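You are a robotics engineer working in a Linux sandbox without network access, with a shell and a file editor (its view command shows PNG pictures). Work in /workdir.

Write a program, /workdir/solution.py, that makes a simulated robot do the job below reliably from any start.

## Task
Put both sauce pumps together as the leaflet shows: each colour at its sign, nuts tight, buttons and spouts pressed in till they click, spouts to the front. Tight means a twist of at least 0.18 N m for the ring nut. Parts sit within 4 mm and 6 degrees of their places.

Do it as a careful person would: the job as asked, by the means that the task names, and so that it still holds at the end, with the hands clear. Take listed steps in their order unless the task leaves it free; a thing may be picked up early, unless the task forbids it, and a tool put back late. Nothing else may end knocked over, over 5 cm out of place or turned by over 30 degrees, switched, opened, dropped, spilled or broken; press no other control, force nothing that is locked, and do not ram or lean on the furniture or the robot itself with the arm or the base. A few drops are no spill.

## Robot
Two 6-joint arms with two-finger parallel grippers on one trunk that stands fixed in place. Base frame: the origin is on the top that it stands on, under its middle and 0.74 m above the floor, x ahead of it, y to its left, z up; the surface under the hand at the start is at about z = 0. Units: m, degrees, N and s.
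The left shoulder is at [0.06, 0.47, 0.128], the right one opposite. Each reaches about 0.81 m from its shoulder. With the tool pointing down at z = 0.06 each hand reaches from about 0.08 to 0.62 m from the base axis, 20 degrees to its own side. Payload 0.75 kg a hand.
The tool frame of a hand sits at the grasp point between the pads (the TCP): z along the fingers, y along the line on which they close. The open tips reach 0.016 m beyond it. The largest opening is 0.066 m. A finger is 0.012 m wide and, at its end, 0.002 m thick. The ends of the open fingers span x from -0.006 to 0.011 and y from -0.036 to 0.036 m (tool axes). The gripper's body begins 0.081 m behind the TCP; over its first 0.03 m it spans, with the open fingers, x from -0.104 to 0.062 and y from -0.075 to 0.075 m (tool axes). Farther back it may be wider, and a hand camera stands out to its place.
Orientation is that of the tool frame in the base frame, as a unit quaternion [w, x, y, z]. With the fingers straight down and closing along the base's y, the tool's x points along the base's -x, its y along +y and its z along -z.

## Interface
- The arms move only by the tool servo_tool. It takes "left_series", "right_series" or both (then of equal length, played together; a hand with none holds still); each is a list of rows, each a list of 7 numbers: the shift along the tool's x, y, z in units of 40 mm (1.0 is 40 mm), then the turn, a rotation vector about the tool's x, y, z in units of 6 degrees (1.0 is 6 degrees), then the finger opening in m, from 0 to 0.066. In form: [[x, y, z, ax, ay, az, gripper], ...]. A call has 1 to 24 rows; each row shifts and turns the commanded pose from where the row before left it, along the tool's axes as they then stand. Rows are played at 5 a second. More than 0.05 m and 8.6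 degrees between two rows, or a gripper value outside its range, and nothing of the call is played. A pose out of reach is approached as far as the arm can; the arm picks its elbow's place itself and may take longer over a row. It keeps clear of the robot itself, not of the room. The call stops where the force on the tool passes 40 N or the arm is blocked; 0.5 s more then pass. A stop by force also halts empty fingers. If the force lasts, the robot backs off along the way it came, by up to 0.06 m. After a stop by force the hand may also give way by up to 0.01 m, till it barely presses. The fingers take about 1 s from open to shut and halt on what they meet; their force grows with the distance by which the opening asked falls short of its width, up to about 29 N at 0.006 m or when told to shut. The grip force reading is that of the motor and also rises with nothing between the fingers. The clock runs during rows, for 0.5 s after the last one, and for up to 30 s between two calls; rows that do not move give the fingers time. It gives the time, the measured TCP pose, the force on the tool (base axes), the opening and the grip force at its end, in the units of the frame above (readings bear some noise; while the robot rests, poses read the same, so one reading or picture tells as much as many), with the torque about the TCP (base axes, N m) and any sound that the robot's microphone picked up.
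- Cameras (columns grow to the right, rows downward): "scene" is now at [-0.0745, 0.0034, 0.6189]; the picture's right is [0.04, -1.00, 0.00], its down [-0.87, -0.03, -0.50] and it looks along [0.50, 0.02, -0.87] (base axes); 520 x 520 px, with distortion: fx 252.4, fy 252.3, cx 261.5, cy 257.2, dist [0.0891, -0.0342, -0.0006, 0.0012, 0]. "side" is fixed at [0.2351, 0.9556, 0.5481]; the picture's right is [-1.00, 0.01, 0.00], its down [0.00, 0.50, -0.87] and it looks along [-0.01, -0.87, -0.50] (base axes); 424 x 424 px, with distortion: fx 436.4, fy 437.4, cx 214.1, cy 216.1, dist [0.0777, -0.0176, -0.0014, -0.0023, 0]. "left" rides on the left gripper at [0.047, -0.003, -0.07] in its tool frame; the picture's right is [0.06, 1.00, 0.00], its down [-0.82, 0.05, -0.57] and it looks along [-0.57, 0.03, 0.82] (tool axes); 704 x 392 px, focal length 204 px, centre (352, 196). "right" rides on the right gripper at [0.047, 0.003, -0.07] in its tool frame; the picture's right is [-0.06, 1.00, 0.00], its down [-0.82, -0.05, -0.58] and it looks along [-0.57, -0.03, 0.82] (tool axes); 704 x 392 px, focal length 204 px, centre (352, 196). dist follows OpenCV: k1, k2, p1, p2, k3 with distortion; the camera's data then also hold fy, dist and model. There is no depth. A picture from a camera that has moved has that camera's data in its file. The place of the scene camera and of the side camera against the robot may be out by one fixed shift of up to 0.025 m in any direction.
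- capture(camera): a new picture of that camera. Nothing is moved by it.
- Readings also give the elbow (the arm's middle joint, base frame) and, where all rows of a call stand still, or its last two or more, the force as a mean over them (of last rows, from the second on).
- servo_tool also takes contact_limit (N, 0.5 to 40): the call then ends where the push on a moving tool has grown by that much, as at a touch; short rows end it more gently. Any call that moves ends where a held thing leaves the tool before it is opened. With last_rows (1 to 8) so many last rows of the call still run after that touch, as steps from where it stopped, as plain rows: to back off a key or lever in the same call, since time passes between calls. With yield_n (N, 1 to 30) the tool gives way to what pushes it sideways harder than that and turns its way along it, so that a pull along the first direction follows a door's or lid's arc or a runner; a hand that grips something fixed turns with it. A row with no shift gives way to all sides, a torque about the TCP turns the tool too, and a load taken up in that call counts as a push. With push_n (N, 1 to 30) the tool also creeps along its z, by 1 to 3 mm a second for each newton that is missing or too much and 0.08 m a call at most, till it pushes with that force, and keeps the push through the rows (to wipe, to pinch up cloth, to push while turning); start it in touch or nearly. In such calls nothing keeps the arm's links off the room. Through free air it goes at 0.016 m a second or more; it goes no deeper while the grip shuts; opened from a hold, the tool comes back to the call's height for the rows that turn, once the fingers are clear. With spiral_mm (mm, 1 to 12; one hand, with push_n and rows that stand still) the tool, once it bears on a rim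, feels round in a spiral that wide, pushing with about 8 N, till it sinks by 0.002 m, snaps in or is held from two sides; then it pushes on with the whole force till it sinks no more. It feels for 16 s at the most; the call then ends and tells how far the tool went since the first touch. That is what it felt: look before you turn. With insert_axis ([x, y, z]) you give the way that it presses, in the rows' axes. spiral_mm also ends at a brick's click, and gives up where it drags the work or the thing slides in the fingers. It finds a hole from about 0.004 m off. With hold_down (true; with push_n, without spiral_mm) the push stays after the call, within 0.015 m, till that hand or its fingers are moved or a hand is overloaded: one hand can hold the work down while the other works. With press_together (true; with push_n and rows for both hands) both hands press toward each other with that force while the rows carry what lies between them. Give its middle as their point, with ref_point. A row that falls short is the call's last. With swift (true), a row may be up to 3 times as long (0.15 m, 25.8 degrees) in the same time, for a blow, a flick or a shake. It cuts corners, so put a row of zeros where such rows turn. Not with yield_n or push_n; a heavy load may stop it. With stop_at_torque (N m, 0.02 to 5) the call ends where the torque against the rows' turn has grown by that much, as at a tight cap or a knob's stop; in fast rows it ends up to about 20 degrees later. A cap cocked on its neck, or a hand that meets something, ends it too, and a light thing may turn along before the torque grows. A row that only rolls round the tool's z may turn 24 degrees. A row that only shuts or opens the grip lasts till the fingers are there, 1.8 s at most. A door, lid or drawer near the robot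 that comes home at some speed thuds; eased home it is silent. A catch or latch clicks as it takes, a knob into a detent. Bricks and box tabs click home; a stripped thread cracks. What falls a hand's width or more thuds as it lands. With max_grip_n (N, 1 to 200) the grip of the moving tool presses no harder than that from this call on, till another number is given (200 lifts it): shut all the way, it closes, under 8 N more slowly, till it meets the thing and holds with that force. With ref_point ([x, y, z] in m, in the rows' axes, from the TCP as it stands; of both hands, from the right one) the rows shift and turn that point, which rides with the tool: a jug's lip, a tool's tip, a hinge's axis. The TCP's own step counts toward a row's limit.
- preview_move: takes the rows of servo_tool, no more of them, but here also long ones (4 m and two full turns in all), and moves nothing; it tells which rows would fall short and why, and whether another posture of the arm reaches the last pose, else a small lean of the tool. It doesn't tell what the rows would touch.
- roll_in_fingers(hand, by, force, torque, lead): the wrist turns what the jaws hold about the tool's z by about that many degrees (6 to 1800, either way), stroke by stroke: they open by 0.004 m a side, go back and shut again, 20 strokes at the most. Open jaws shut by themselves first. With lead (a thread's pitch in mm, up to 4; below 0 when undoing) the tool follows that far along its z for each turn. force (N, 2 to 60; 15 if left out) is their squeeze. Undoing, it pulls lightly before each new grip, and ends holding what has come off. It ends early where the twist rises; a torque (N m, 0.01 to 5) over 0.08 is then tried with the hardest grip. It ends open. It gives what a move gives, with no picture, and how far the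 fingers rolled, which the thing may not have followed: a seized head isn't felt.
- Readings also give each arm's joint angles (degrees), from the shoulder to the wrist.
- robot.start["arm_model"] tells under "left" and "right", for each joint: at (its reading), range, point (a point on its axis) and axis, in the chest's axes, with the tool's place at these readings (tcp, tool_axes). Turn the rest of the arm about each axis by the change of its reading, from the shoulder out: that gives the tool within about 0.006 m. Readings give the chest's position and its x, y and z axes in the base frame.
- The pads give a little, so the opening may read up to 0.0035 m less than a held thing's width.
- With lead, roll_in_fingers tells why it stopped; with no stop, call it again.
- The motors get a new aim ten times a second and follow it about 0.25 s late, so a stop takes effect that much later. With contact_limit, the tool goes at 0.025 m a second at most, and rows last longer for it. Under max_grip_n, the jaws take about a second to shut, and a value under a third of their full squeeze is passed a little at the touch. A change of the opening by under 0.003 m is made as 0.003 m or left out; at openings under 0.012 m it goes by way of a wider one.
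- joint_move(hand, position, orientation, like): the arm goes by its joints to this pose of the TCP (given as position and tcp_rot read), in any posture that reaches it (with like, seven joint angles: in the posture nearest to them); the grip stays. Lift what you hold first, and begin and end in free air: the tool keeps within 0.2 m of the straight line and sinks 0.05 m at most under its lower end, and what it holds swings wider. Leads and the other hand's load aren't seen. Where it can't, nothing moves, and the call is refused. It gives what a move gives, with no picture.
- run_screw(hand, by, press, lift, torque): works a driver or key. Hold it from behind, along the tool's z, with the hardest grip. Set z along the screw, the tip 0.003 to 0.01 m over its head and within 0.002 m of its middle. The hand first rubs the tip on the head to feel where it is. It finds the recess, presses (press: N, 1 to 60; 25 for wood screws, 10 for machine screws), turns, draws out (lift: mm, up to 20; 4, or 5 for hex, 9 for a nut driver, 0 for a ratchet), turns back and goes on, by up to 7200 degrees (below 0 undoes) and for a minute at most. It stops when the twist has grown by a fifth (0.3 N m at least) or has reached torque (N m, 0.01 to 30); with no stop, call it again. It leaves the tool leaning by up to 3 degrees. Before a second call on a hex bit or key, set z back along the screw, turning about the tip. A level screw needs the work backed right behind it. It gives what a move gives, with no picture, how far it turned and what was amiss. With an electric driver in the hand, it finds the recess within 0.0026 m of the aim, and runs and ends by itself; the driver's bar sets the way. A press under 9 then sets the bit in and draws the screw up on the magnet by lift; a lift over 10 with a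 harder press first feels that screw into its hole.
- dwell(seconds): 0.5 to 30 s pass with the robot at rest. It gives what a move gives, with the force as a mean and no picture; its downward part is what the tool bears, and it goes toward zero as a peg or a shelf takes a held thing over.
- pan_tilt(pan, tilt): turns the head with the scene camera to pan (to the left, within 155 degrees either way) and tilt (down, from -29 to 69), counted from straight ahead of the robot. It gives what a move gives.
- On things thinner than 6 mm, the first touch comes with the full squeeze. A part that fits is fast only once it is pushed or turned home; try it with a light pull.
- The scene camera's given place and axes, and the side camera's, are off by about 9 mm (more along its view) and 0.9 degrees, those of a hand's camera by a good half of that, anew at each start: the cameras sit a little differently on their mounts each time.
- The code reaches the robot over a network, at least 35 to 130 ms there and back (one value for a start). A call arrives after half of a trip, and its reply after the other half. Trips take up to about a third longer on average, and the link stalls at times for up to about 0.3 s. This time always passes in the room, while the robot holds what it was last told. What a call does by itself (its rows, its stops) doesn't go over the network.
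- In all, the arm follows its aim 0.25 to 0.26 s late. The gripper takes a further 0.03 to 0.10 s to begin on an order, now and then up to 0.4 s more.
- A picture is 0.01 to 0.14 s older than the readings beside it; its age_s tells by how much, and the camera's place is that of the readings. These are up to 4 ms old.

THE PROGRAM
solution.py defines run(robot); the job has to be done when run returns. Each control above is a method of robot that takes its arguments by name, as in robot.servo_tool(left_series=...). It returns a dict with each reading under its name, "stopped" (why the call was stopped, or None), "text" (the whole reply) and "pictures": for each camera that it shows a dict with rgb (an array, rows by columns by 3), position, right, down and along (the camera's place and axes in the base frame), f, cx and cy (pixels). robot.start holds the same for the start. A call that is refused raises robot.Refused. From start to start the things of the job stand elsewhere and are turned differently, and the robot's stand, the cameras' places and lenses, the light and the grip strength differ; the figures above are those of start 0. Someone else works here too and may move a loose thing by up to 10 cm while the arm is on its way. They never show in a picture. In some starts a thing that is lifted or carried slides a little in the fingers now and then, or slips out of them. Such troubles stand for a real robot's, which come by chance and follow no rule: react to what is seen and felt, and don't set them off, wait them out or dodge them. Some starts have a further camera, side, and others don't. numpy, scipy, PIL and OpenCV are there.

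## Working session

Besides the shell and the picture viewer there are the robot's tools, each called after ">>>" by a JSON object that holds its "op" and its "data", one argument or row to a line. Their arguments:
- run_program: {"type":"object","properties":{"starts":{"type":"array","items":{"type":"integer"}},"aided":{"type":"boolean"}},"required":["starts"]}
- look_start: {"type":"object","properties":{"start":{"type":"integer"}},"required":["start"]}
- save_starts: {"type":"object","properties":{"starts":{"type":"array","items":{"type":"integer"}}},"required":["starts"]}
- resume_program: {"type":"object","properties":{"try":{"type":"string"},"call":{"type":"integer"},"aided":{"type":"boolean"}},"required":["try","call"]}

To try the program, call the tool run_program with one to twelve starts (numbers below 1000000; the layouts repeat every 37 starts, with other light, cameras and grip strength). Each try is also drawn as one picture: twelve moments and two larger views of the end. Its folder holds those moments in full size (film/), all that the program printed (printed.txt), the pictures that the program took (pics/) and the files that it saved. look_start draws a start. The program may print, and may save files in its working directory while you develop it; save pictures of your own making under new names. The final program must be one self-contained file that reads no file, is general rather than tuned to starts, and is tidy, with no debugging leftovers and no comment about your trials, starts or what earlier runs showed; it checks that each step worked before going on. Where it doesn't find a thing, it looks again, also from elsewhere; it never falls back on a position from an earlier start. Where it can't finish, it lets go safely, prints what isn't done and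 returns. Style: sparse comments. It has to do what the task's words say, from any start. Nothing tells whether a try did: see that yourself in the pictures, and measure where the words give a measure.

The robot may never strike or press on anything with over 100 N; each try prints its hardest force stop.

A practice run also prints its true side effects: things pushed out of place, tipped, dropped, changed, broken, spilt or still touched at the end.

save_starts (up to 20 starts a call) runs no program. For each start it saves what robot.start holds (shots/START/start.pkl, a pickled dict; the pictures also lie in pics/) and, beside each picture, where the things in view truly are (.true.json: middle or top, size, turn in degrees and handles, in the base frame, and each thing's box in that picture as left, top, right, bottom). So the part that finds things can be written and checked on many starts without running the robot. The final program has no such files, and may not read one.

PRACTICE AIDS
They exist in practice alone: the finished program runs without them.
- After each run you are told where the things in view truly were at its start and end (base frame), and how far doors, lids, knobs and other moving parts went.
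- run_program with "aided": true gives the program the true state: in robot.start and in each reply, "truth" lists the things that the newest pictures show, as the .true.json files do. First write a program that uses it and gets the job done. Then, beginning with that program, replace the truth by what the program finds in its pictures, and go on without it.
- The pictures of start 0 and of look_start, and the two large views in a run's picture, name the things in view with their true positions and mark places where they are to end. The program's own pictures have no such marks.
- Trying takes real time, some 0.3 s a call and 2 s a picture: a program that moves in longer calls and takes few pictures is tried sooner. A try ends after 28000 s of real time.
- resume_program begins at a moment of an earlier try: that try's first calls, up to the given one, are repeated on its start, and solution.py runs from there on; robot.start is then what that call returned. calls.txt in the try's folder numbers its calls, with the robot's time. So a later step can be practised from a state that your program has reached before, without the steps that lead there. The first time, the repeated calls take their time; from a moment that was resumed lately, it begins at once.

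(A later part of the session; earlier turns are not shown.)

```bash
cd /workdir; wc -l src/*; ls w | head -100
```

```text
   113 src/a_base.py
   175 src/c_calib.py
   529 src/e_parts.py
   145 src/f_room.py
   308 src/g_arm.py
   159 src/h_plan.py
   574 src/i_job.py
  2003 total
a.png
b.png
b0.pkl
b1.pkl
ba.py
ba2.py
balls
build.sh
c.png
cover.py
d_arm_old.py
dev.py
e_1.py
e_2.py
e_3.py
e_4.py
e_5.py
e_ctl.py
e_geo.py
e_h.py
e_survey.py
ed.py
fit1.py
kin.py
mont.py
o0.txt
o1.txt
o2.txt
off.py
ov.py
ov0.png
ov1.png
ov2.png
ov3.png
reg.txt
sh.sh
shc.py
src_ctx10a
src_ctx7
src_ctx9a
sum.sh
sv.py
t1.py
t10.py
t11.py
t12.py
t13.py
t14.py
t15.py
t16.py
t17.py
t18.py
t19.py
t2.py
t20.py
t21.py
t22.py
t23.py
t24.py
t25.py
t26.py
t27.py
t28.py
t29.py
t3.py
t30.py
t31.py
t32.py
t33.py
t34.py
t35.py
t36.py
t37.py
t38.py
t39.py
t4.py
t40.py
t41.py
t42.py
t43.py
t44.py
t45.py
t5.py
t6.py
t7.py
t8.py
t9.py
t_ball.py
t_ball2.py
t_cal.py
t_find.py
t_hone.py
t_plan.py
t_plan2.py
t_room.py
t_slide.py
t_survey.py
t_track.py
tab.py
```

```bash
cd /workdir; cat src/a_base.py src/c_calib.py
```

```text
"""Puts two sauce pumps together with a two-armed robot."""
import contextlib
import copy
import functools
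import itertools

import cv2
import numpy as np
from scipy import ndimage, sparse
from scipy.spatial.transform import Rotation

SIDE = {'left': 1, 'right': -1}
UP = np.array([0.0, 0.0, 1.0])
OPEN = 0.066
rad, deg, norm = np.radians, np.degrees, np.linalg.norm


class Trouble(Exception):
    """A step did not work; it may be tried again."""


class NoWay(Trouble):
    """A move was not begun, as there is no safe way for it."""


# ---------------------------------------------------------------- geometry

def unit(v):
    v = np.asarray(v, float)
    return v / np.maximum(norm(v, axis=-1, keepdims=True), 1e-12)


def dot(a, b):
    return (a * b).sum(-1)


def about(axis, angle):
    """Rotation about a coordinate axis, for one angle or many."""
    c, s = np.cos(angle), np.sin(angle)
    i, j = (axis + 1) % 3, (axis + 2) % 3
    R = np.zeros(np.shape(angle) + (3, 3))
    R[..., axis, axis], R[..., i, i], R[..., j, j], R[..., j, i], R[..., i, j] = 1, c, c, s, -s
    return R


rx, ry, rz = (functools.partial(about, axis) for axis in range(3))


def turn(v):
    return Rotation.from_rotvec(v).as_matrix()


def turn_of(R):
    return Rotation.from_matrix(R).as_rotvec()


def swing(a, b):
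    """The shortest rotation that takes direction a to direction b."""
    n = np.cross(a, b)
    return turn(unit(n) * np.arctan2(norm(n), np.dot(a, b)))


def between(a, b):
    return deg(np.arctan2(norm(np.cross(a, b)), np.dot(a, b)))


def wrap(a):
    return (a + np.pi) % (2 * np.pi) - np.pi


def hand_down(yaw, pitch=0.0, lean=0.0):
    """Tool axes: fingers down, pitched toward the heading yaw, leaned sideways (degrees)."""
    return rz(rad(yaw)) @ ry(-rad(pitch)) @ np.diag([-1.0, 1.0, -1.0]) @ rx(rad(lean))


# ---------------------------------------------------------------- kinematics

UPPER_ARM = np.array([0.0595, 0.0, 0.3])
FOREARM, HAND = 0.3, 0.1998
JOINT_LOW = rad([-110, -33, 26, -150, 12, -168])
JOINT_HIGH = rad([125, 63, 158, 150, 120, 168])
SLACK = rad(3)


def shoulder(side):
    return np.array([0.06, 0.47 * side, 0.128])


def forward(side, q):
    """TCP, tool axes, elbow and wrist."""
    q = np.moveaxis(q, -1, 0)
    R = rz(-side * q[0]) @ ry(q[1])
    elbow = shoulder(side) + R @ UPPER_ARM
    R = R @ ry(q[2])
    wrist = elbow + FOREARM * R[..., 2]
    R = R @ rz(-side * q[3]) @ ry(q[4]) @ rz(-side * q[5])
    return wrist + HAND * R[..., 2], R, elbow, wrist


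def inverse(side, p, R, slack=0.0):
    """Joint angles with the elbow up; NaN where the pose is out of reach."""
    x, y, z = np.moveaxis(p - HAND * R[..., 2] - shoulder(side), -1, 0)
    a, b, d = norm(UPPER_ARM), FOREARM, np.sqrt(x * x + y * y + z * z)
    bend, heading = np.arctan2(UPPER_ARM[0], UPPER_ARM[2]), np.arctan2(y, x)
    q1 = np.arccos(z / d) - np.arccos(np.clip((a * a + d * d - b * b) / (2 * a * d), -1, 1)) - bend
    q2 = np.pi - np.arccos(np.clip((a * a + b * b - d * d) / (2 * a * b), -1, 1)) + bend
    M = np.swapaxes(rz(heading) @ ry(q1 + q2), -1, -2) @ R
    q = np.stack([-side * heading, q1, q2, -side * np.arctan2(M[..., 1, 2], M[..., 0, 2]),
                  np.arccos(np.clip(M[..., 2, 2], -1, 1)), -side * np.arctan2(M[..., 2, 1], -M[..., 2, 0])], -1)
    within = ((q > JOINT_LOW - slack) & (q < JOINT_HIGH + slack)).all(-1) & (np.hypot(x, y) > 0.12)
    return np.where(within[..., None], q, np.nan)


# ---------------------------------------------------------------- pictures and calibration

CAMERA = np.array([0.047, 0.0, -0.07])
CAMERA_AXES = {1: turn(rad([-28.1, -26.45, 83.65])), -1: turn(rad([-26.9, -28.55, 90.2]))}
# Corners of a finger's two sections: x, distance outward from the pad, z.
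FINGER = [np.array([[-2, 0, 16.5], [10, 0, 16.5], [-2, 2, 16.5], [10, 2, 16.5],
                    [-19, 7, -38], [22, 7, -38], [-19, 24, -38], [22, 24, -38]]) / 1000,
          np.array([[-19, 7, -38], [22, 7, -38], [-19, 24, -38], [22, 24, -38], [30, 9, -47], [30, 31, -47],
                    [32, 60, -58], [-25, 60, -58], [-25, 8, -58], [36, 8, -58]]) / 1000]


def packed(image):
    """Fixed-point form of an image, which pick reads back."""
    return np.int16(np.clip(256 * image, -32000, 32000))


def pick(image, uv):
    """The image's values at pixel positions of any shape."""
    flat = uv.reshape(-1, 2).astype(np.float32)
    grid = np.resize(flat, (-(-len(flat) // 512), 512, 2)) if len(flat) else np.zeros((1, 1, 2), np.float32)
    values = cv2.remap(image, grid, None, cv2.INTER_LINEAR).reshape(-1, *image.shape[2:])[:len(flat)]
    return values.reshape(uv.shape[:-1] + image.shape[2:]) / np.float32(256 if image.dtype == np.int16 else 1)


def blur(image, sigma):
    return cv2.GaussianBlur(image, (0, 0), sigma)


class View:
    """A hand camera's picture with the place from which it was taken."""

    def __init__(self, picture, side, q, opening, errors):
        self.rgb = np.ascontiguousarray(picture['rgb'], np.uint8)
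        self.side, self.q, self.opening = side, q, opening
        self.f = float(picture['f'])
        self.centre = np.array([picture['cx'] - 0.5, picture['cy'] - 0.5])
        self.place(errors)

    def placed(self, errors):
        """True camera and tool poses, given the errors of the joints' zeros, the camera's mount and the arm's foot."""
        p, R = forward(self.side, self.q + errors[:6])[:2]
        p, mount = p + errors[12:], CAMERA - [0, 0.003 * self.side, 0] + errors[6:9]
        return p + R @ mount, R @ CAMERA_AXES[self.side] @ turn(errors[9:12]), (p, R)

    def place(self, errors):
        self.C, self.R, self.hand = self.placed(errors)
        self.free = self.free_mask(2)

    def project(self, points):
        P = (points - self.C) @ self.R
        return self.f * P[..., :2] / np.maximum(P[..., 2:], 0.004) + self.centre

    def shows(self, points, blockers):
        shown = (pick(self.free, self.project(points)) > 0) & ((points - self.C) @ self.R[:, 2] > 0.02)
        for thing in blockers:
            shown[shown] = ~thing.hides(points[shown], self.C)
        return shown

    def free_mask(self, margin):
        """1 where the picture shows the room and not the hand's own fingers."""
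        mask = np.ones(self.rgb.shape[:2], np.uint8)
        for sign, corners in itertools.product((-1, 1), FINGER):
            corners = (corners + [0, self.opening / 2, 0]) * [1, sign, 1]
            uv = self.project(self.hand[0] + corners @ self.hand[1].T)
            cv2.fillConvexPoly(mask, cv2.convexHull(np.round(uv).astype(np.int32)), 0)
        mask[[0, -1]] = mask[:, [0, -1]] = 0
        return cv2.erode(mask, np.ones((2 * margin + 1,) * 2, np.uint8))

    def maps(self):
        """Edges (their direction as a doubled angle, their strength against the grain), brightness, texture, ripple,
        and how well each pixel suits each finish, from 0 to 255."""
        tone = blur(np.sqrt(self.rgb.astype(np.float32) + 4), 0.6)
        gx, gy = (cv2.Scharr(tone, -1, *d, scale=1 / 32) for d in ((1, 0), (0, 1)))
        xx, yy, xy = (gx * gx).sum(2), (gy * gy).sum(2), (gx * gy).sum(2)
        grain = np.float32(0.015 + 4 * np.median(xx + yy))
        edges, power = np.dstack([xx - yy, 2 * xy]) / grain, (xx + yy)[..., None] / grain
        white, texture = blur(tone.min(2), 0.6), np.log1p(blur(power, 0.8))
        rgb = blur(self.rgb.astype(np.float32), 0.8) + 4
        fingers = rgb[self.free == 0][::7]
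        r, g, b = np.moveaxis(rgb / np.median(fingers / fingers[:, 1:2], 0).astype(np.float32), 2, 0)
        light, chrome = (r + g + b) / 3, ramp(blur(texture, 1.2), 0.5, 2.4)
        glint = cv2.dilate(white, np.ones((3, 3))) - cv2.medianBlur(np.uint8(15 * white), 21) / np.float32(15)
        finishes = {'red': ramp(r / np.maximum(g, b), 1.45, 1.9),
                    'yellow': ramp(g / b, 1.6, 2.0) * ramp(g / r, 0.55, 0.68),
                    'wood': ramp(r / b, 1.12, 1.25) * ramp(b / g, 0.5, 0.6) * ramp(g / b, 1.0, 1.08),
                    'black': ramp(cv2.medianBlur(np.uint8(np.minimum(light, 255)), 25) / light, 1.3, 2.5),
                    'chrome': chrome, 'shine': chrome * ramp(blur(glint, 1.2), 0.5, 3)}
        ripple = white - blur(white, 2.5)
        return {'edges': packed(edges / np.sqrt(power + 1e-6)), 'lines': packed(blur(edges / (power + 1), 0.8)),
                'white': packed(white), 'texture': packed(texture), 'ripple': packed(ripple / np.sqrt(blur(ripple ** 2, 3) + 0.1)),
                **{finish: np.uint8(255 * share) for finish, share in finishes.items()}}

    def read(self, name, points):
        return pick(self.maps[name], self.project(points))


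def ramp(x, low, high):
    return np.clip((x - low) / (high - low), 0, 1)


def match_features(views):
    """Pixel pairs that show the same spot: view numbers a, b and the pixels in each."""
    sift = cv2.SIFT_create(1500, contrastThreshold=0.012)
    found = []
    for v in views:
        keys, d = sift.detectAndCompute(cv2.cvtColor(v.rgb, cv2.COLOR_RGB2GRAY), v.free_mask(14))
        d = np.zeros((0, 128), np.float32) if d is None else d
        found.append((np.array([k.pt for k in keys]).reshape(-1, 2) - 0.25,
                      np.sqrt(d / (d.sum(1, keepdims=True) + 1e-6))))
    pairs = []
    for a, b in itertools.combinations(range(len(views)), 2):
        (ua, da), (ub, db) = found[a], found[b]
        if min(len(ua), len(ub)) < 10:
            continue
        alike = da @ db.T
        own, best = np.arange(len(ua)), alike.argmax(1)
        first, mutual = alike[own, best], alike.argmax(0)[best] == own
        alike[own, best] = 0
        keep = mutual & (1 - first < 0.75 ** 2 * (1 - alike.max(1)))
        if keep.sum() >= 6:
            pairs.append(np.c_[np.tile([a, b], (keep.sum(), 1)), ua[keep], ub[best[keep]]])
    if not pairs:
        raise Trouble('the pictures have nothing in common')
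    pairs = np.vstack(pairs)
    return pairs[:, 0].astype(int), pairs[:, 1].astype(int), pairs[:, 2:4], pairs[:, 4:]


ERROR_SPREAD = np.r_[rad([1, 0.6, 0.6, 3, 3, 3]), 0.006, 0.003, 0.007, rad([0.4] * 3), 0.003, 0.003, 0.002]
READING_NOISE = np.r_[[0.0002] * 3, rad([0.035] * 3)]


def calibrate(views, pairs):
    """Fits both arms' errors so that the rays of matched pixels meet.

    Places the views and returns the errors by side and the points that were seen."""
    ia, ib, ua, ub = pairs
    n, m, f = len(views), len(ERROR_SPREAD), views[0].f
    la, lb = (unit(np.c_[(u - views[0].centre) / f, np.ones(len(u))]) for u in (ua, ub))
    errors, noise = np.zeros((2, m)), np.zeros((n, 6))
    prior = 1 / np.r_[np.tile(ERROR_SPREAD, 2), np.tile(READING_NOISE, n)] ** 2
    columns = np.c_[ia[:, None] * 6 + np.arange(6), ib[:, None] * 6 + np.arange(6)]
    crowd = np.bincount(ia * n + ib)[ia * n + ib]
    chain = np.c_[np.zeros((6 * n, 2 * m)), np.eye(6 * n)]
    for rounds, scale in enumerate(np.r_[np.geomspace(25, 0.6, 16), [0.5] * 8]):
        for i, v in enumerate(views):
            k = int(v.side < 0)
            C, R, _ = v.placed(errors[k])
            for j in range(m if rounds % 6 == 0 else 0):
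                C1, R1, _ = v.placed(errors[k] + 1e-5 * np.eye(m)[j])
                chain[6 * i:6 * i + 6, m * k + j] = np.r_[C1 - C, turn_of(R1 @ R.T)] / 1e-5
            v.C, v.R = C + noise[i, :3], turn(noise[i, 3:]) @ R
        Cs, Rs = np.array([v.C for v in views]), np.array([v.R for v in views])
        a, b = np.einsum('nij,nj->ni', Rs[ia], la), np.einsum('nij,nj->ni', Rs[ib], lb)
        t, ab = Cs[ib] - Cs[ia], np.cross(a, b)
        bt, ta = np.cross(b, t), np.cross(t, a)
        spread = np.sqrt(dot(bt, bt) * la[:, 2] ** 2 + dot(ta, ta) * lb[:, 2] ** 2) / f + 1e-9
        miss, sine2 = dot(t, ab) / spread, dot(ab, ab) + 1e-9
        far_a, far_b = -dot(bt, ab) / sine2, dot(ta, ab) / sine2
        valid = (far_a > 0.06) & (far_b > 0.06) & (norm(t, axis=1) > 0.03)
        weight = valid / (1 + (miss / scale) ** 2) ** 2 / scale ** 2 / (1 + crowd / 100)
        by_t = ab - t * (dot(t, ab) / np.maximum(dot(t, t), 1e-9))[:, None]
        J = np.c_[-by_t, np.cross(a, bt), by_t, np.cross(b, ta)] / spread[:, None]
        J = sparse.csr_matrix((J.ravel(), columns.ravel(), np.arange(len(J) + 1) * 12), (len(J), 6 * n))
        H = chain.T @ (J.T @ sparse.diags(weight) @ J).toarray() @ chain + np.diag(prior)
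        x = np.r_[errors.ravel(), noise.ravel()]
        x = x - np.linalg.solve(H, chain.T @ (J.T @ (weight * miss)) + prior * x)
        errors, noise = x[:2 * m].reshape(2, m), x[2 * m:].reshape(n, 6)
    for v in views:
        v.place(errors[int(v.side < 0)])
    good = valid & (np.abs(miss) < 0.7) & (sine2 > 0.03)
    points = (Cs[ia] + a * far_a[:, None] + Cs[ib] + b * far_b[:, None])[good] / 2
    return {1: errors[0], -1: errors[1]}, points
```

```bash
cd /workdir; sed -n 1,290p src/e_parts.py
```

```text
# ---------------------------------------------------------------- shapes (given in mm)

def circle(n):
    a = (np.arange(n) + 0.5) * 2 * np.pi / n
    return np.c_[np.cos(a), np.sin(a), 0 * a]


def spaced(a, b, step):
    n = max(int(norm(np.subtract(b, a)) / step), 1)
    return a + np.subtract(b, a) * (np.arange(n)[:, None] + 0.5) / n


class Block:
    """A box or a cylinder that the arms keep clear of."""

    def __init__(self, middle, half, R=np.eye(3)):
        self.middle, self.half, self.R = np.array(middle, float), np.array(half, float), R

    def distance(self, points):
        d = np.abs((points - self.middle) @ self.R)
        if len(self.half) == 2:
            d = np.stack([np.hypot(d[..., 0], d[..., 1]), d[..., 2]], -1)
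        d = d - self.half
        return norm(np.maximum(d, 0), axis=-1) + np.minimum(d.max(-1), 0)


def post(x, y, radius, top, bottom=0.0):
    return Block([x, y, (top + bottom) / 2], [radius, (top - bottom) / 2])


class Solid:
    """A body of revolution; its profile runs from the bottom's middle outward, up, and into the bore."""
    round = True

    def __init__(self, profile):
        self.r, self.z = np.array(profile, float).T / 1000
        self.normals = unit(np.c_[np.diff(self.z), -np.diff(self.r)])
        self.bottom, self.height = self.z.min(), self.z.max()
        self.outside = slice(0, self.z.argmax() + 1)
        corners = np.c_[self.r, self.z][self.outside]
        rings = np.vstack([corners, *(spaced(a, b, 0.012) for a, b in zip(corners, corners[1:]) if b[1] - a[1] > 0.02)])
        self.cloud = np.vstack([circle(12 if r else 1) * r + z * UP for r, z in rings])
        self.blocks = [post(0, 0, self.r[k:k + 2].max(), self.z[k + 1], self.z[k])
                       for k in range(self.outside.stop - 1) if self.z[k + 1] > self.z[k]]

    def hides(self, points, eye):
        r, z = self.r[self.outside] - 0.0004, self.z[self.outside]
        ray = eye - points
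        t = (z - points[:, 2:]) / (ray[:, 2:] + 1e-12)
        through = norm(points[:, None, :2] + t[..., None] * ray[:, None, :2], axis=2) < r
        nearest = points + ray * np.clip(-dot(points[:, :2], ray[:, :2]) / (dot(ray[:, :2], ray[:, :2]) + 1e-12), 0, 1)[:, None]
        girth = np.minimum(*(np.interp(nearest[:, 2] + margin, z, r, 0, 0) for margin in (-0.0003, 0.0003)))
        hidden = (through & (t > 0.001) & (t < 1)).any(1) | (norm(nearest[:, :2], axis=1) < girth)
        at_mouth = np.maximum(norm(points[:, :2], axis=1), norm(points[:, :2] + t[:, -1:] * ray[:, :2], axis=1))
        return hidden & (at_mouth >= self.r[-1])

    def edges(self, eye):
        """Points and directions of the creases and outlines that show from eye."""
        found, far, bearing = [], norm(eye[:2]), np.arctan2(eye[1], eye[0])
        for k in range(1, len(self.r) - 1):
            r, z, (a, b) = self.r[k], self.z[k], self.normals[k - 1:k + 1]
            out = circle(int(8 + r * 1300))
            facing = np.c_[out @ eye - r, np.full(len(out), eye[2] - z)] @ np.c_[a, b] > 0
            out = out[facing.any(1) if a[0] * b[1] > a[1] * b[0] else facing.all(1)]
            found.append((out * r + z * UP, np.cross(UP, out), k < self.outside.stop))
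            if k + 1 < self.outside.stop and b[0] > 0.5 and self.z[k + 1] - z > 0.003:
                cos = (r - b[1] * (eye[2] - z) / b[0]) / (far + 1e-9)
                for angle in bearing + np.array([-1, 1]) * np.arccos(cos) if abs(cos) < 1 else ():
                    out = np.array([np.cos(angle), np.sin(angle), 0])
                    ends = out * r + z * UP, out * self.r[k + 1] + self.z[k + 1] * UP
                    line = spaced(*ends, 0.003)
                    found.append((line, 0 * line + unit(ends[1] - ends[0]), True))
        points, along = (np.vstack([f[i] for f in found]) for i in (0, 1))
        shown = ~(np.concatenate([np.full(len(f[0]), f[2]) for f in found]) & self.hides(points, eye))
        return points[shown], along[shown]


class Spout:
    """A bent tube on a collar, with its origin at the end of the plug below the collar and its mouth toward +x."""
    round, radius, bottom = False, 0.005, 0.0
    LINE = np.array([(u, 0, z) for u, z in [(0, 24), (0, 51), (3, 60), (13, 67), (55, 68), (68, 62), (75, 43)]]) / 1000
    COLLAR = Solid([(0, 13), (9, 13), (9, 24), (0, 24)])

    def __init__(self):
        pieces = list(zip(self.LINE, self.LINE[1:]))
        self.spine = np.vstack([spaced(a, b, 0.003) for a, b in pieces])
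        self.along = unit(ndimage.gaussian_filter1d(np.gradient(self.spine, axis=0), 0.8, 0, mode='nearest'))
        self.cloud = np.vstack([np.zeros(3), self.COLLAR.cloud, *(self.spine[::2] + d * self.radius for d in (*circle(4), UP, -UP))])
        self.blocks = [Block((a + b) / 2, [self.radius, norm(b - a) / 2 + 0.002], swing(UP, unit(b - a))) for a, b in pieces]
        self.blocks.append(post(0, 0, 0.009, 0.024))

    def hides(self, points, eye):
        ray, to = unit(eye - points)[:, None], self.spine - points[:, None]
        by_tube = ((norm(np.cross(to, ray), axis=2) < 0.85 * self.radius) & (dot(to, ray) > self.radius)).any(1)
        return by_tube | self.COLLAR.hides(points, eye)

    def edges(self, eye):
        """The tube's outline is that of a row of balls: two sides of each, or a cap where it is seen end on."""
        rays = unit(eye - self.spine)
        aside = np.cross(self.along, rays)
        out = circle(14)[:, None, :2] @ np.stack([np.cross(unit(aside), rays), unit(aside)], 1)[:, None]
        ball, k = np.nonzero((norm(aside, axis=1) < 0.5)[:, None] | (np.arange(14) % 7 == 3))
        out = out[ball, k, 0]
        points = self.spine[ball] + self.radius * out
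        clear = norm(np.cross(self.spine - points[:, None], unit(eye - points)[:, None]), axis=2).min(1) > 0.96 * self.radius
        rim, around = self.COLLAR.edges(eye)
        points, along = np.vstack([points[clear], rim]), np.vstack([np.cross(out, rays[ball])[clear], around])
        shown = ~self.hides(points, eye)
        return points[shown], along[shown]


class Stand:
    """Origin on the top plate's middle; x runs from the red sign to the yellow one, the front is at -y."""
    round = False
    HALF, HEIGHT = np.array([0.127, 0.072]), 0.1257
    NECKS = {'red': np.array([-0.06, 0.015, 0]), 'yellow': np.array([0.06, 0.015, 0])}
    TO_SOCKET = np.array([0, -0.057, 0])
    NECK = Solid([(0, 0), (20.5, 0), (20.5, 15.3), (18, 15.3), (16.2, 13.3), (16.2, 0)])
    SOCKET = Solid([(0, 0), (11, 0), (11, 13.3), (7.5, 13.3), (5.5, 11.3), (5.5, 0)])
    blocks = [Block([0, 0, -HEIGHT / 2], [*HALF, HEIGHT / 2]), *(post(x, 0.015, 0.0215, 0.0153) for x in (-0.06, 0.06)),
              *(post(x, -0.042, 0.011, 0.0133) for x in (-0.06, 0.06))]

    def hides(self, points, eye):
        low, high = np.r_[-self.HALF, -self.HEIGHT], np.r_[self.HALF, -0.001]
        a, b = ((corner - points) / (eye - points + 1e-12) for corner in (low, high))
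        return np.maximum(np.minimum(a, b).max(1), 0) < np.minimum(np.maximum(a, b).min(1), 1)

    def edges(self, eye):
        found = []
        for neck in self.NECKS.values():
            out = circle(60)
            out = out[~self.NECK.hides(out * 0.04, eye - neck)]
            found.append((neck + out * 0.04, np.cross(UP, out)))
            for solid, at in ((self.NECK, neck), (self.SOCKET, neck + self.TO_SOCKET)):
                points, along = solid.edges(eye - at)
                found.append((at + points[points[:, 2] > 0.011], along[points[:, 2] > 0.011]))
        return tuple(np.vstack([f[i] for f in found]) for i in (0, 1))


class Tray:
    HALF, FLOOR, RIM = 0.12, 0.008, 0.013
    blocks = [Block(rz(a) @ [0.1175, 0, 0.0065], [0.0025, 0.12, 0.0065], rz(a)) for a in rad([0, 90, 180, 270])]
    blocks.append(Block([0, 0, 0], [HALF, HALF, FLOOR - 0.002]))

    def edges(self, eye):
        side = spaced([self.HALF, -self.HALF, 0], [self.HALF, self.HALF, 0], 0.008)
        sides = [rz(a) for a in rad([0, 90, 180, 270])]
        return (np.vstack([side @ R.T + UP * (0.003 if eye @ R[:, 0] > self.HALF else self.RIM) for R in sides]),
                np.vstack([0 * side + R[:, 1] for R in sides]))


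# A stance is the direction in a part that points down, and how far the part is off the floor.
UPRIGHT, ON_SIDE = ((0, 0, -1), 0), ((1, 0, 0), 0)


class Kind:
    """A sort of part: its shape, its finish, points inside it that show the finish, and its stances other than upright."""

    def __init__(self, name, shape, finish, marrow, *stances):
        self.name, self.shape, self.finish, self.stances = name, shape, finish, stances
        self.marrow = np.array(marrow, float) / 1000
        self.core, self.sort = self.marrow[0], name.split()[-1]

    def resting(self, stance):
        """The part's axes for each heading, and the height of its core over the floor."""
        R = swing(unit(stance[0]), -UP)
        step = 8 if not self.shape.round else 360 if stance is UPRIGHT else 12
        return rz(rad(np.arange(0, 360, step))) @ R, stance[1] - ((self.shape.cloud - self.core) @ R[2]).min()


def axial(*heights):
    return [(0, 0, z) for z in heights]


PLUNGER = Solid([(0, 0), (13, 0), (13, 12), (5, 12), (5, 64), (0, 64)])
BUTTON = Solid([(0, 0), (12, 0), (12, 12), (19, 12), (19, 24), (15, 28), (0, 28)])
KINDS = {kind.name: kind for kind in [
    Kind('barrel', Solid([(0, 0), (14, 0), (16, 2), (16, 80), (19, 80), (19, 92), (13.8, 92), (13.4, 80)]),
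         'chrome', [(0, 0, 91), *(circle(6) * 16 + 91 * UP)], ((1, 0, -0.038), 0)),
    Kind('ball', Solid([(0, -8), (4, -7), (7, -4), (8, 0), (7, 4), (4, 7), (0, 8)]), 'shine', axial(0)),
    Kind('spring', Solid([(0, 0), (13, 0), (13, 50), (10.6, 50), (10.6, 0)]), 'chrome', axial(25, 10, 40), ON_SIDE),
    Kind('nut', Solid([(0, 0), (26, 0), (26, 28), (5.8, 28), (5.8, 26)]), 'black', axial(27), ON_SIDE),
    Kind('spout', Spout(), 'chrome', [(35, 0, 67.5), (0, 0, 45), (13, 0, 67), (58, 0, 68), (72, 0, 52)],
         ((0.49, 0, -1), 0.012), ((0.23, 0, -1), 0.007), ((0.03, 1, 0.08), 0), ((0.03, -1, 0.08), 0)),
    *(Kind(f'{colour} plunger', PLUNGER, colour, axial(6, 25, 40, 55), ((1, 0, 0.155), 0)) for colour in Stand.NECKS),
    *(Kind(f'{colour} button', BUTTON, colour, [(0, 0, 20), *(circle(4) * 11 + 20 * UP)], ON_SIDE) for colour in Stand.NECKS)]}


class Thing:
    """A shape at a place."""

    def __init__(self, shape, p, R, kind=None):
        self.shape, self.p, self.R, self.kind = shape, np.array(p, float), R, kind
        self.score, self.pattern = 0.0, None

    def at(self, local):
        return self.p + np.asarray(local) @ self.R.T

    def put(self, p, R):
        other = copy.copy(self)
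        other.p, other.R = p, R
        return other

    def copy(self, shift=0.0):
        return self.put(self.p + shift, self.R)

    def seen_from(self, p, R):
        return self.put((self.p - p) @ R, R.T @ self.R)

    def carried_to(self, p, R):
        return self.put(p + R @ self.p, R @ self.R)

    def turned(self, D, pivot):
        return self.put(pivot + D @ (self.p - pivot), D @ self.R)

    @property
    def middle(self):
        return self.at((self.shape.cloud.min(0) + self.shape.cloud.max(0)) / 2)

    @property
    def blocks(self):
        return [Block(self.at(b.middle), b.half, self.R @ b.R) for b in self.shape.blocks]

    def hides(self, points, eye):
        return self.shape.hides((points - self.p) @ self.R, (eye - self.p) @ self.R)

    def edges(self, view, blockers):
        """Edge points in the room, and their directions in the picture."""
        points, along = self.shape.edges((view.C - self.p) @ self.R)
        points = self.at(points)
        shown = view.shows(points, blockers)
        points, along = points[shown], along[shown] @ self.R.T
        return points, unit(view.project(points + 1e-4 * along) - view.project(points))


# ---------------------------------------------------------------- finding things

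UNMOVED = np.zeros((1, 3))
STAND_IN_SIGHT = 0.22
SUNK = ('ball', 'spring')
# How far a fit may shift and turn a part: leaning; on the table, seen from afar and from close by; in the fingers.
ASKEW = np.r_[0.004, 0.004, 0.004, rad([6, 6, 8])]
LOOSE = np.r_[0.004, 0.004, 0.003, rad([1.5, 1.5, 8])]
STANDING = np.r_[0.002, 0.002, 0.0004, rad([0.5, 0.5, 3])]
HELD = np.r_[0.0005, 0.0007, 0.0007, rad([0.5, 1, 1.5])]


def doubled(direction):
    """The doubled angle of the normal to an edge that runs this way."""
    x, y = direction[..., 0], direction[..., 1]
    return np.stack([y * y - x * x, -2 * x * y], -1)


def watching(views, point, blockers, most=9):
    views = [v for v in views if norm(v.C - point) < 0.6 and v.shows(point[None], blockers)[0]]
    return sorted(views, key=lambda v: norm(v.C - point))[:most]


def edge_score(thing, views, blockers, shifts=UNMOVED):
    """How well the thing's edges match the pictures at each of these shifts, from 0 to 1."""
    total, count = np.zeros(len(shifts)), 40
    for v in views:
        points, along = thing.edges(v, blockers)
        total += dot(v.read('lines', points + shifts[:, None]), doubled(along)).sum(1)
        count += len(points)
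    return total / count


def ranked(values, first, last):
    return np.sort(values.reshape(len(values), -1), 1)[:, first:last].mean(1)


def ball_score(middles, views):
    """How much a ball at each of these places would stand out by its round outline, its reflections and its glint."""
    total = 0
    for v in views:
        out = circle(12) @ swing(UP, unit(middles[0] - v.C)).T
        rings = middles[:, None, None] + np.array([1.5, 3, 4.5, 6, 7, 8, 9, 10, 13])[:, None, None] / 1000 * out
        uv = v.project(rings[0, 5])
        rim = dot(v.read('lines', rings[:, 4:7]), doubled(unit(np.roll(uv, 1, 0) - np.roll(uv, -1, 0)))).max(1).mean(1)
        white, texture = v.read('white', rings), v.read('texture', rings)
        busy = ranked(texture[:, 1:4], 0, 27) - ranked(texture[:, 8], 4, 11)
        glint = ranked(white[:, :4], -6, None)
        signs = np.c_[rim, busy / 2.5, (glint - ranked(white[:, 7:], -6, -3)) / 4, (glint - 12.7) / 3]
        total += np.clip(signs, -1, 1) @ [0.55, 0.22, 0.15, 0.08]
    return total / (len(views) + 1)


def coil_score(spring, view, shifts):
    """How well the spring's outline parts a busy patch of the picture from calm surroundings, at each shift."""
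```

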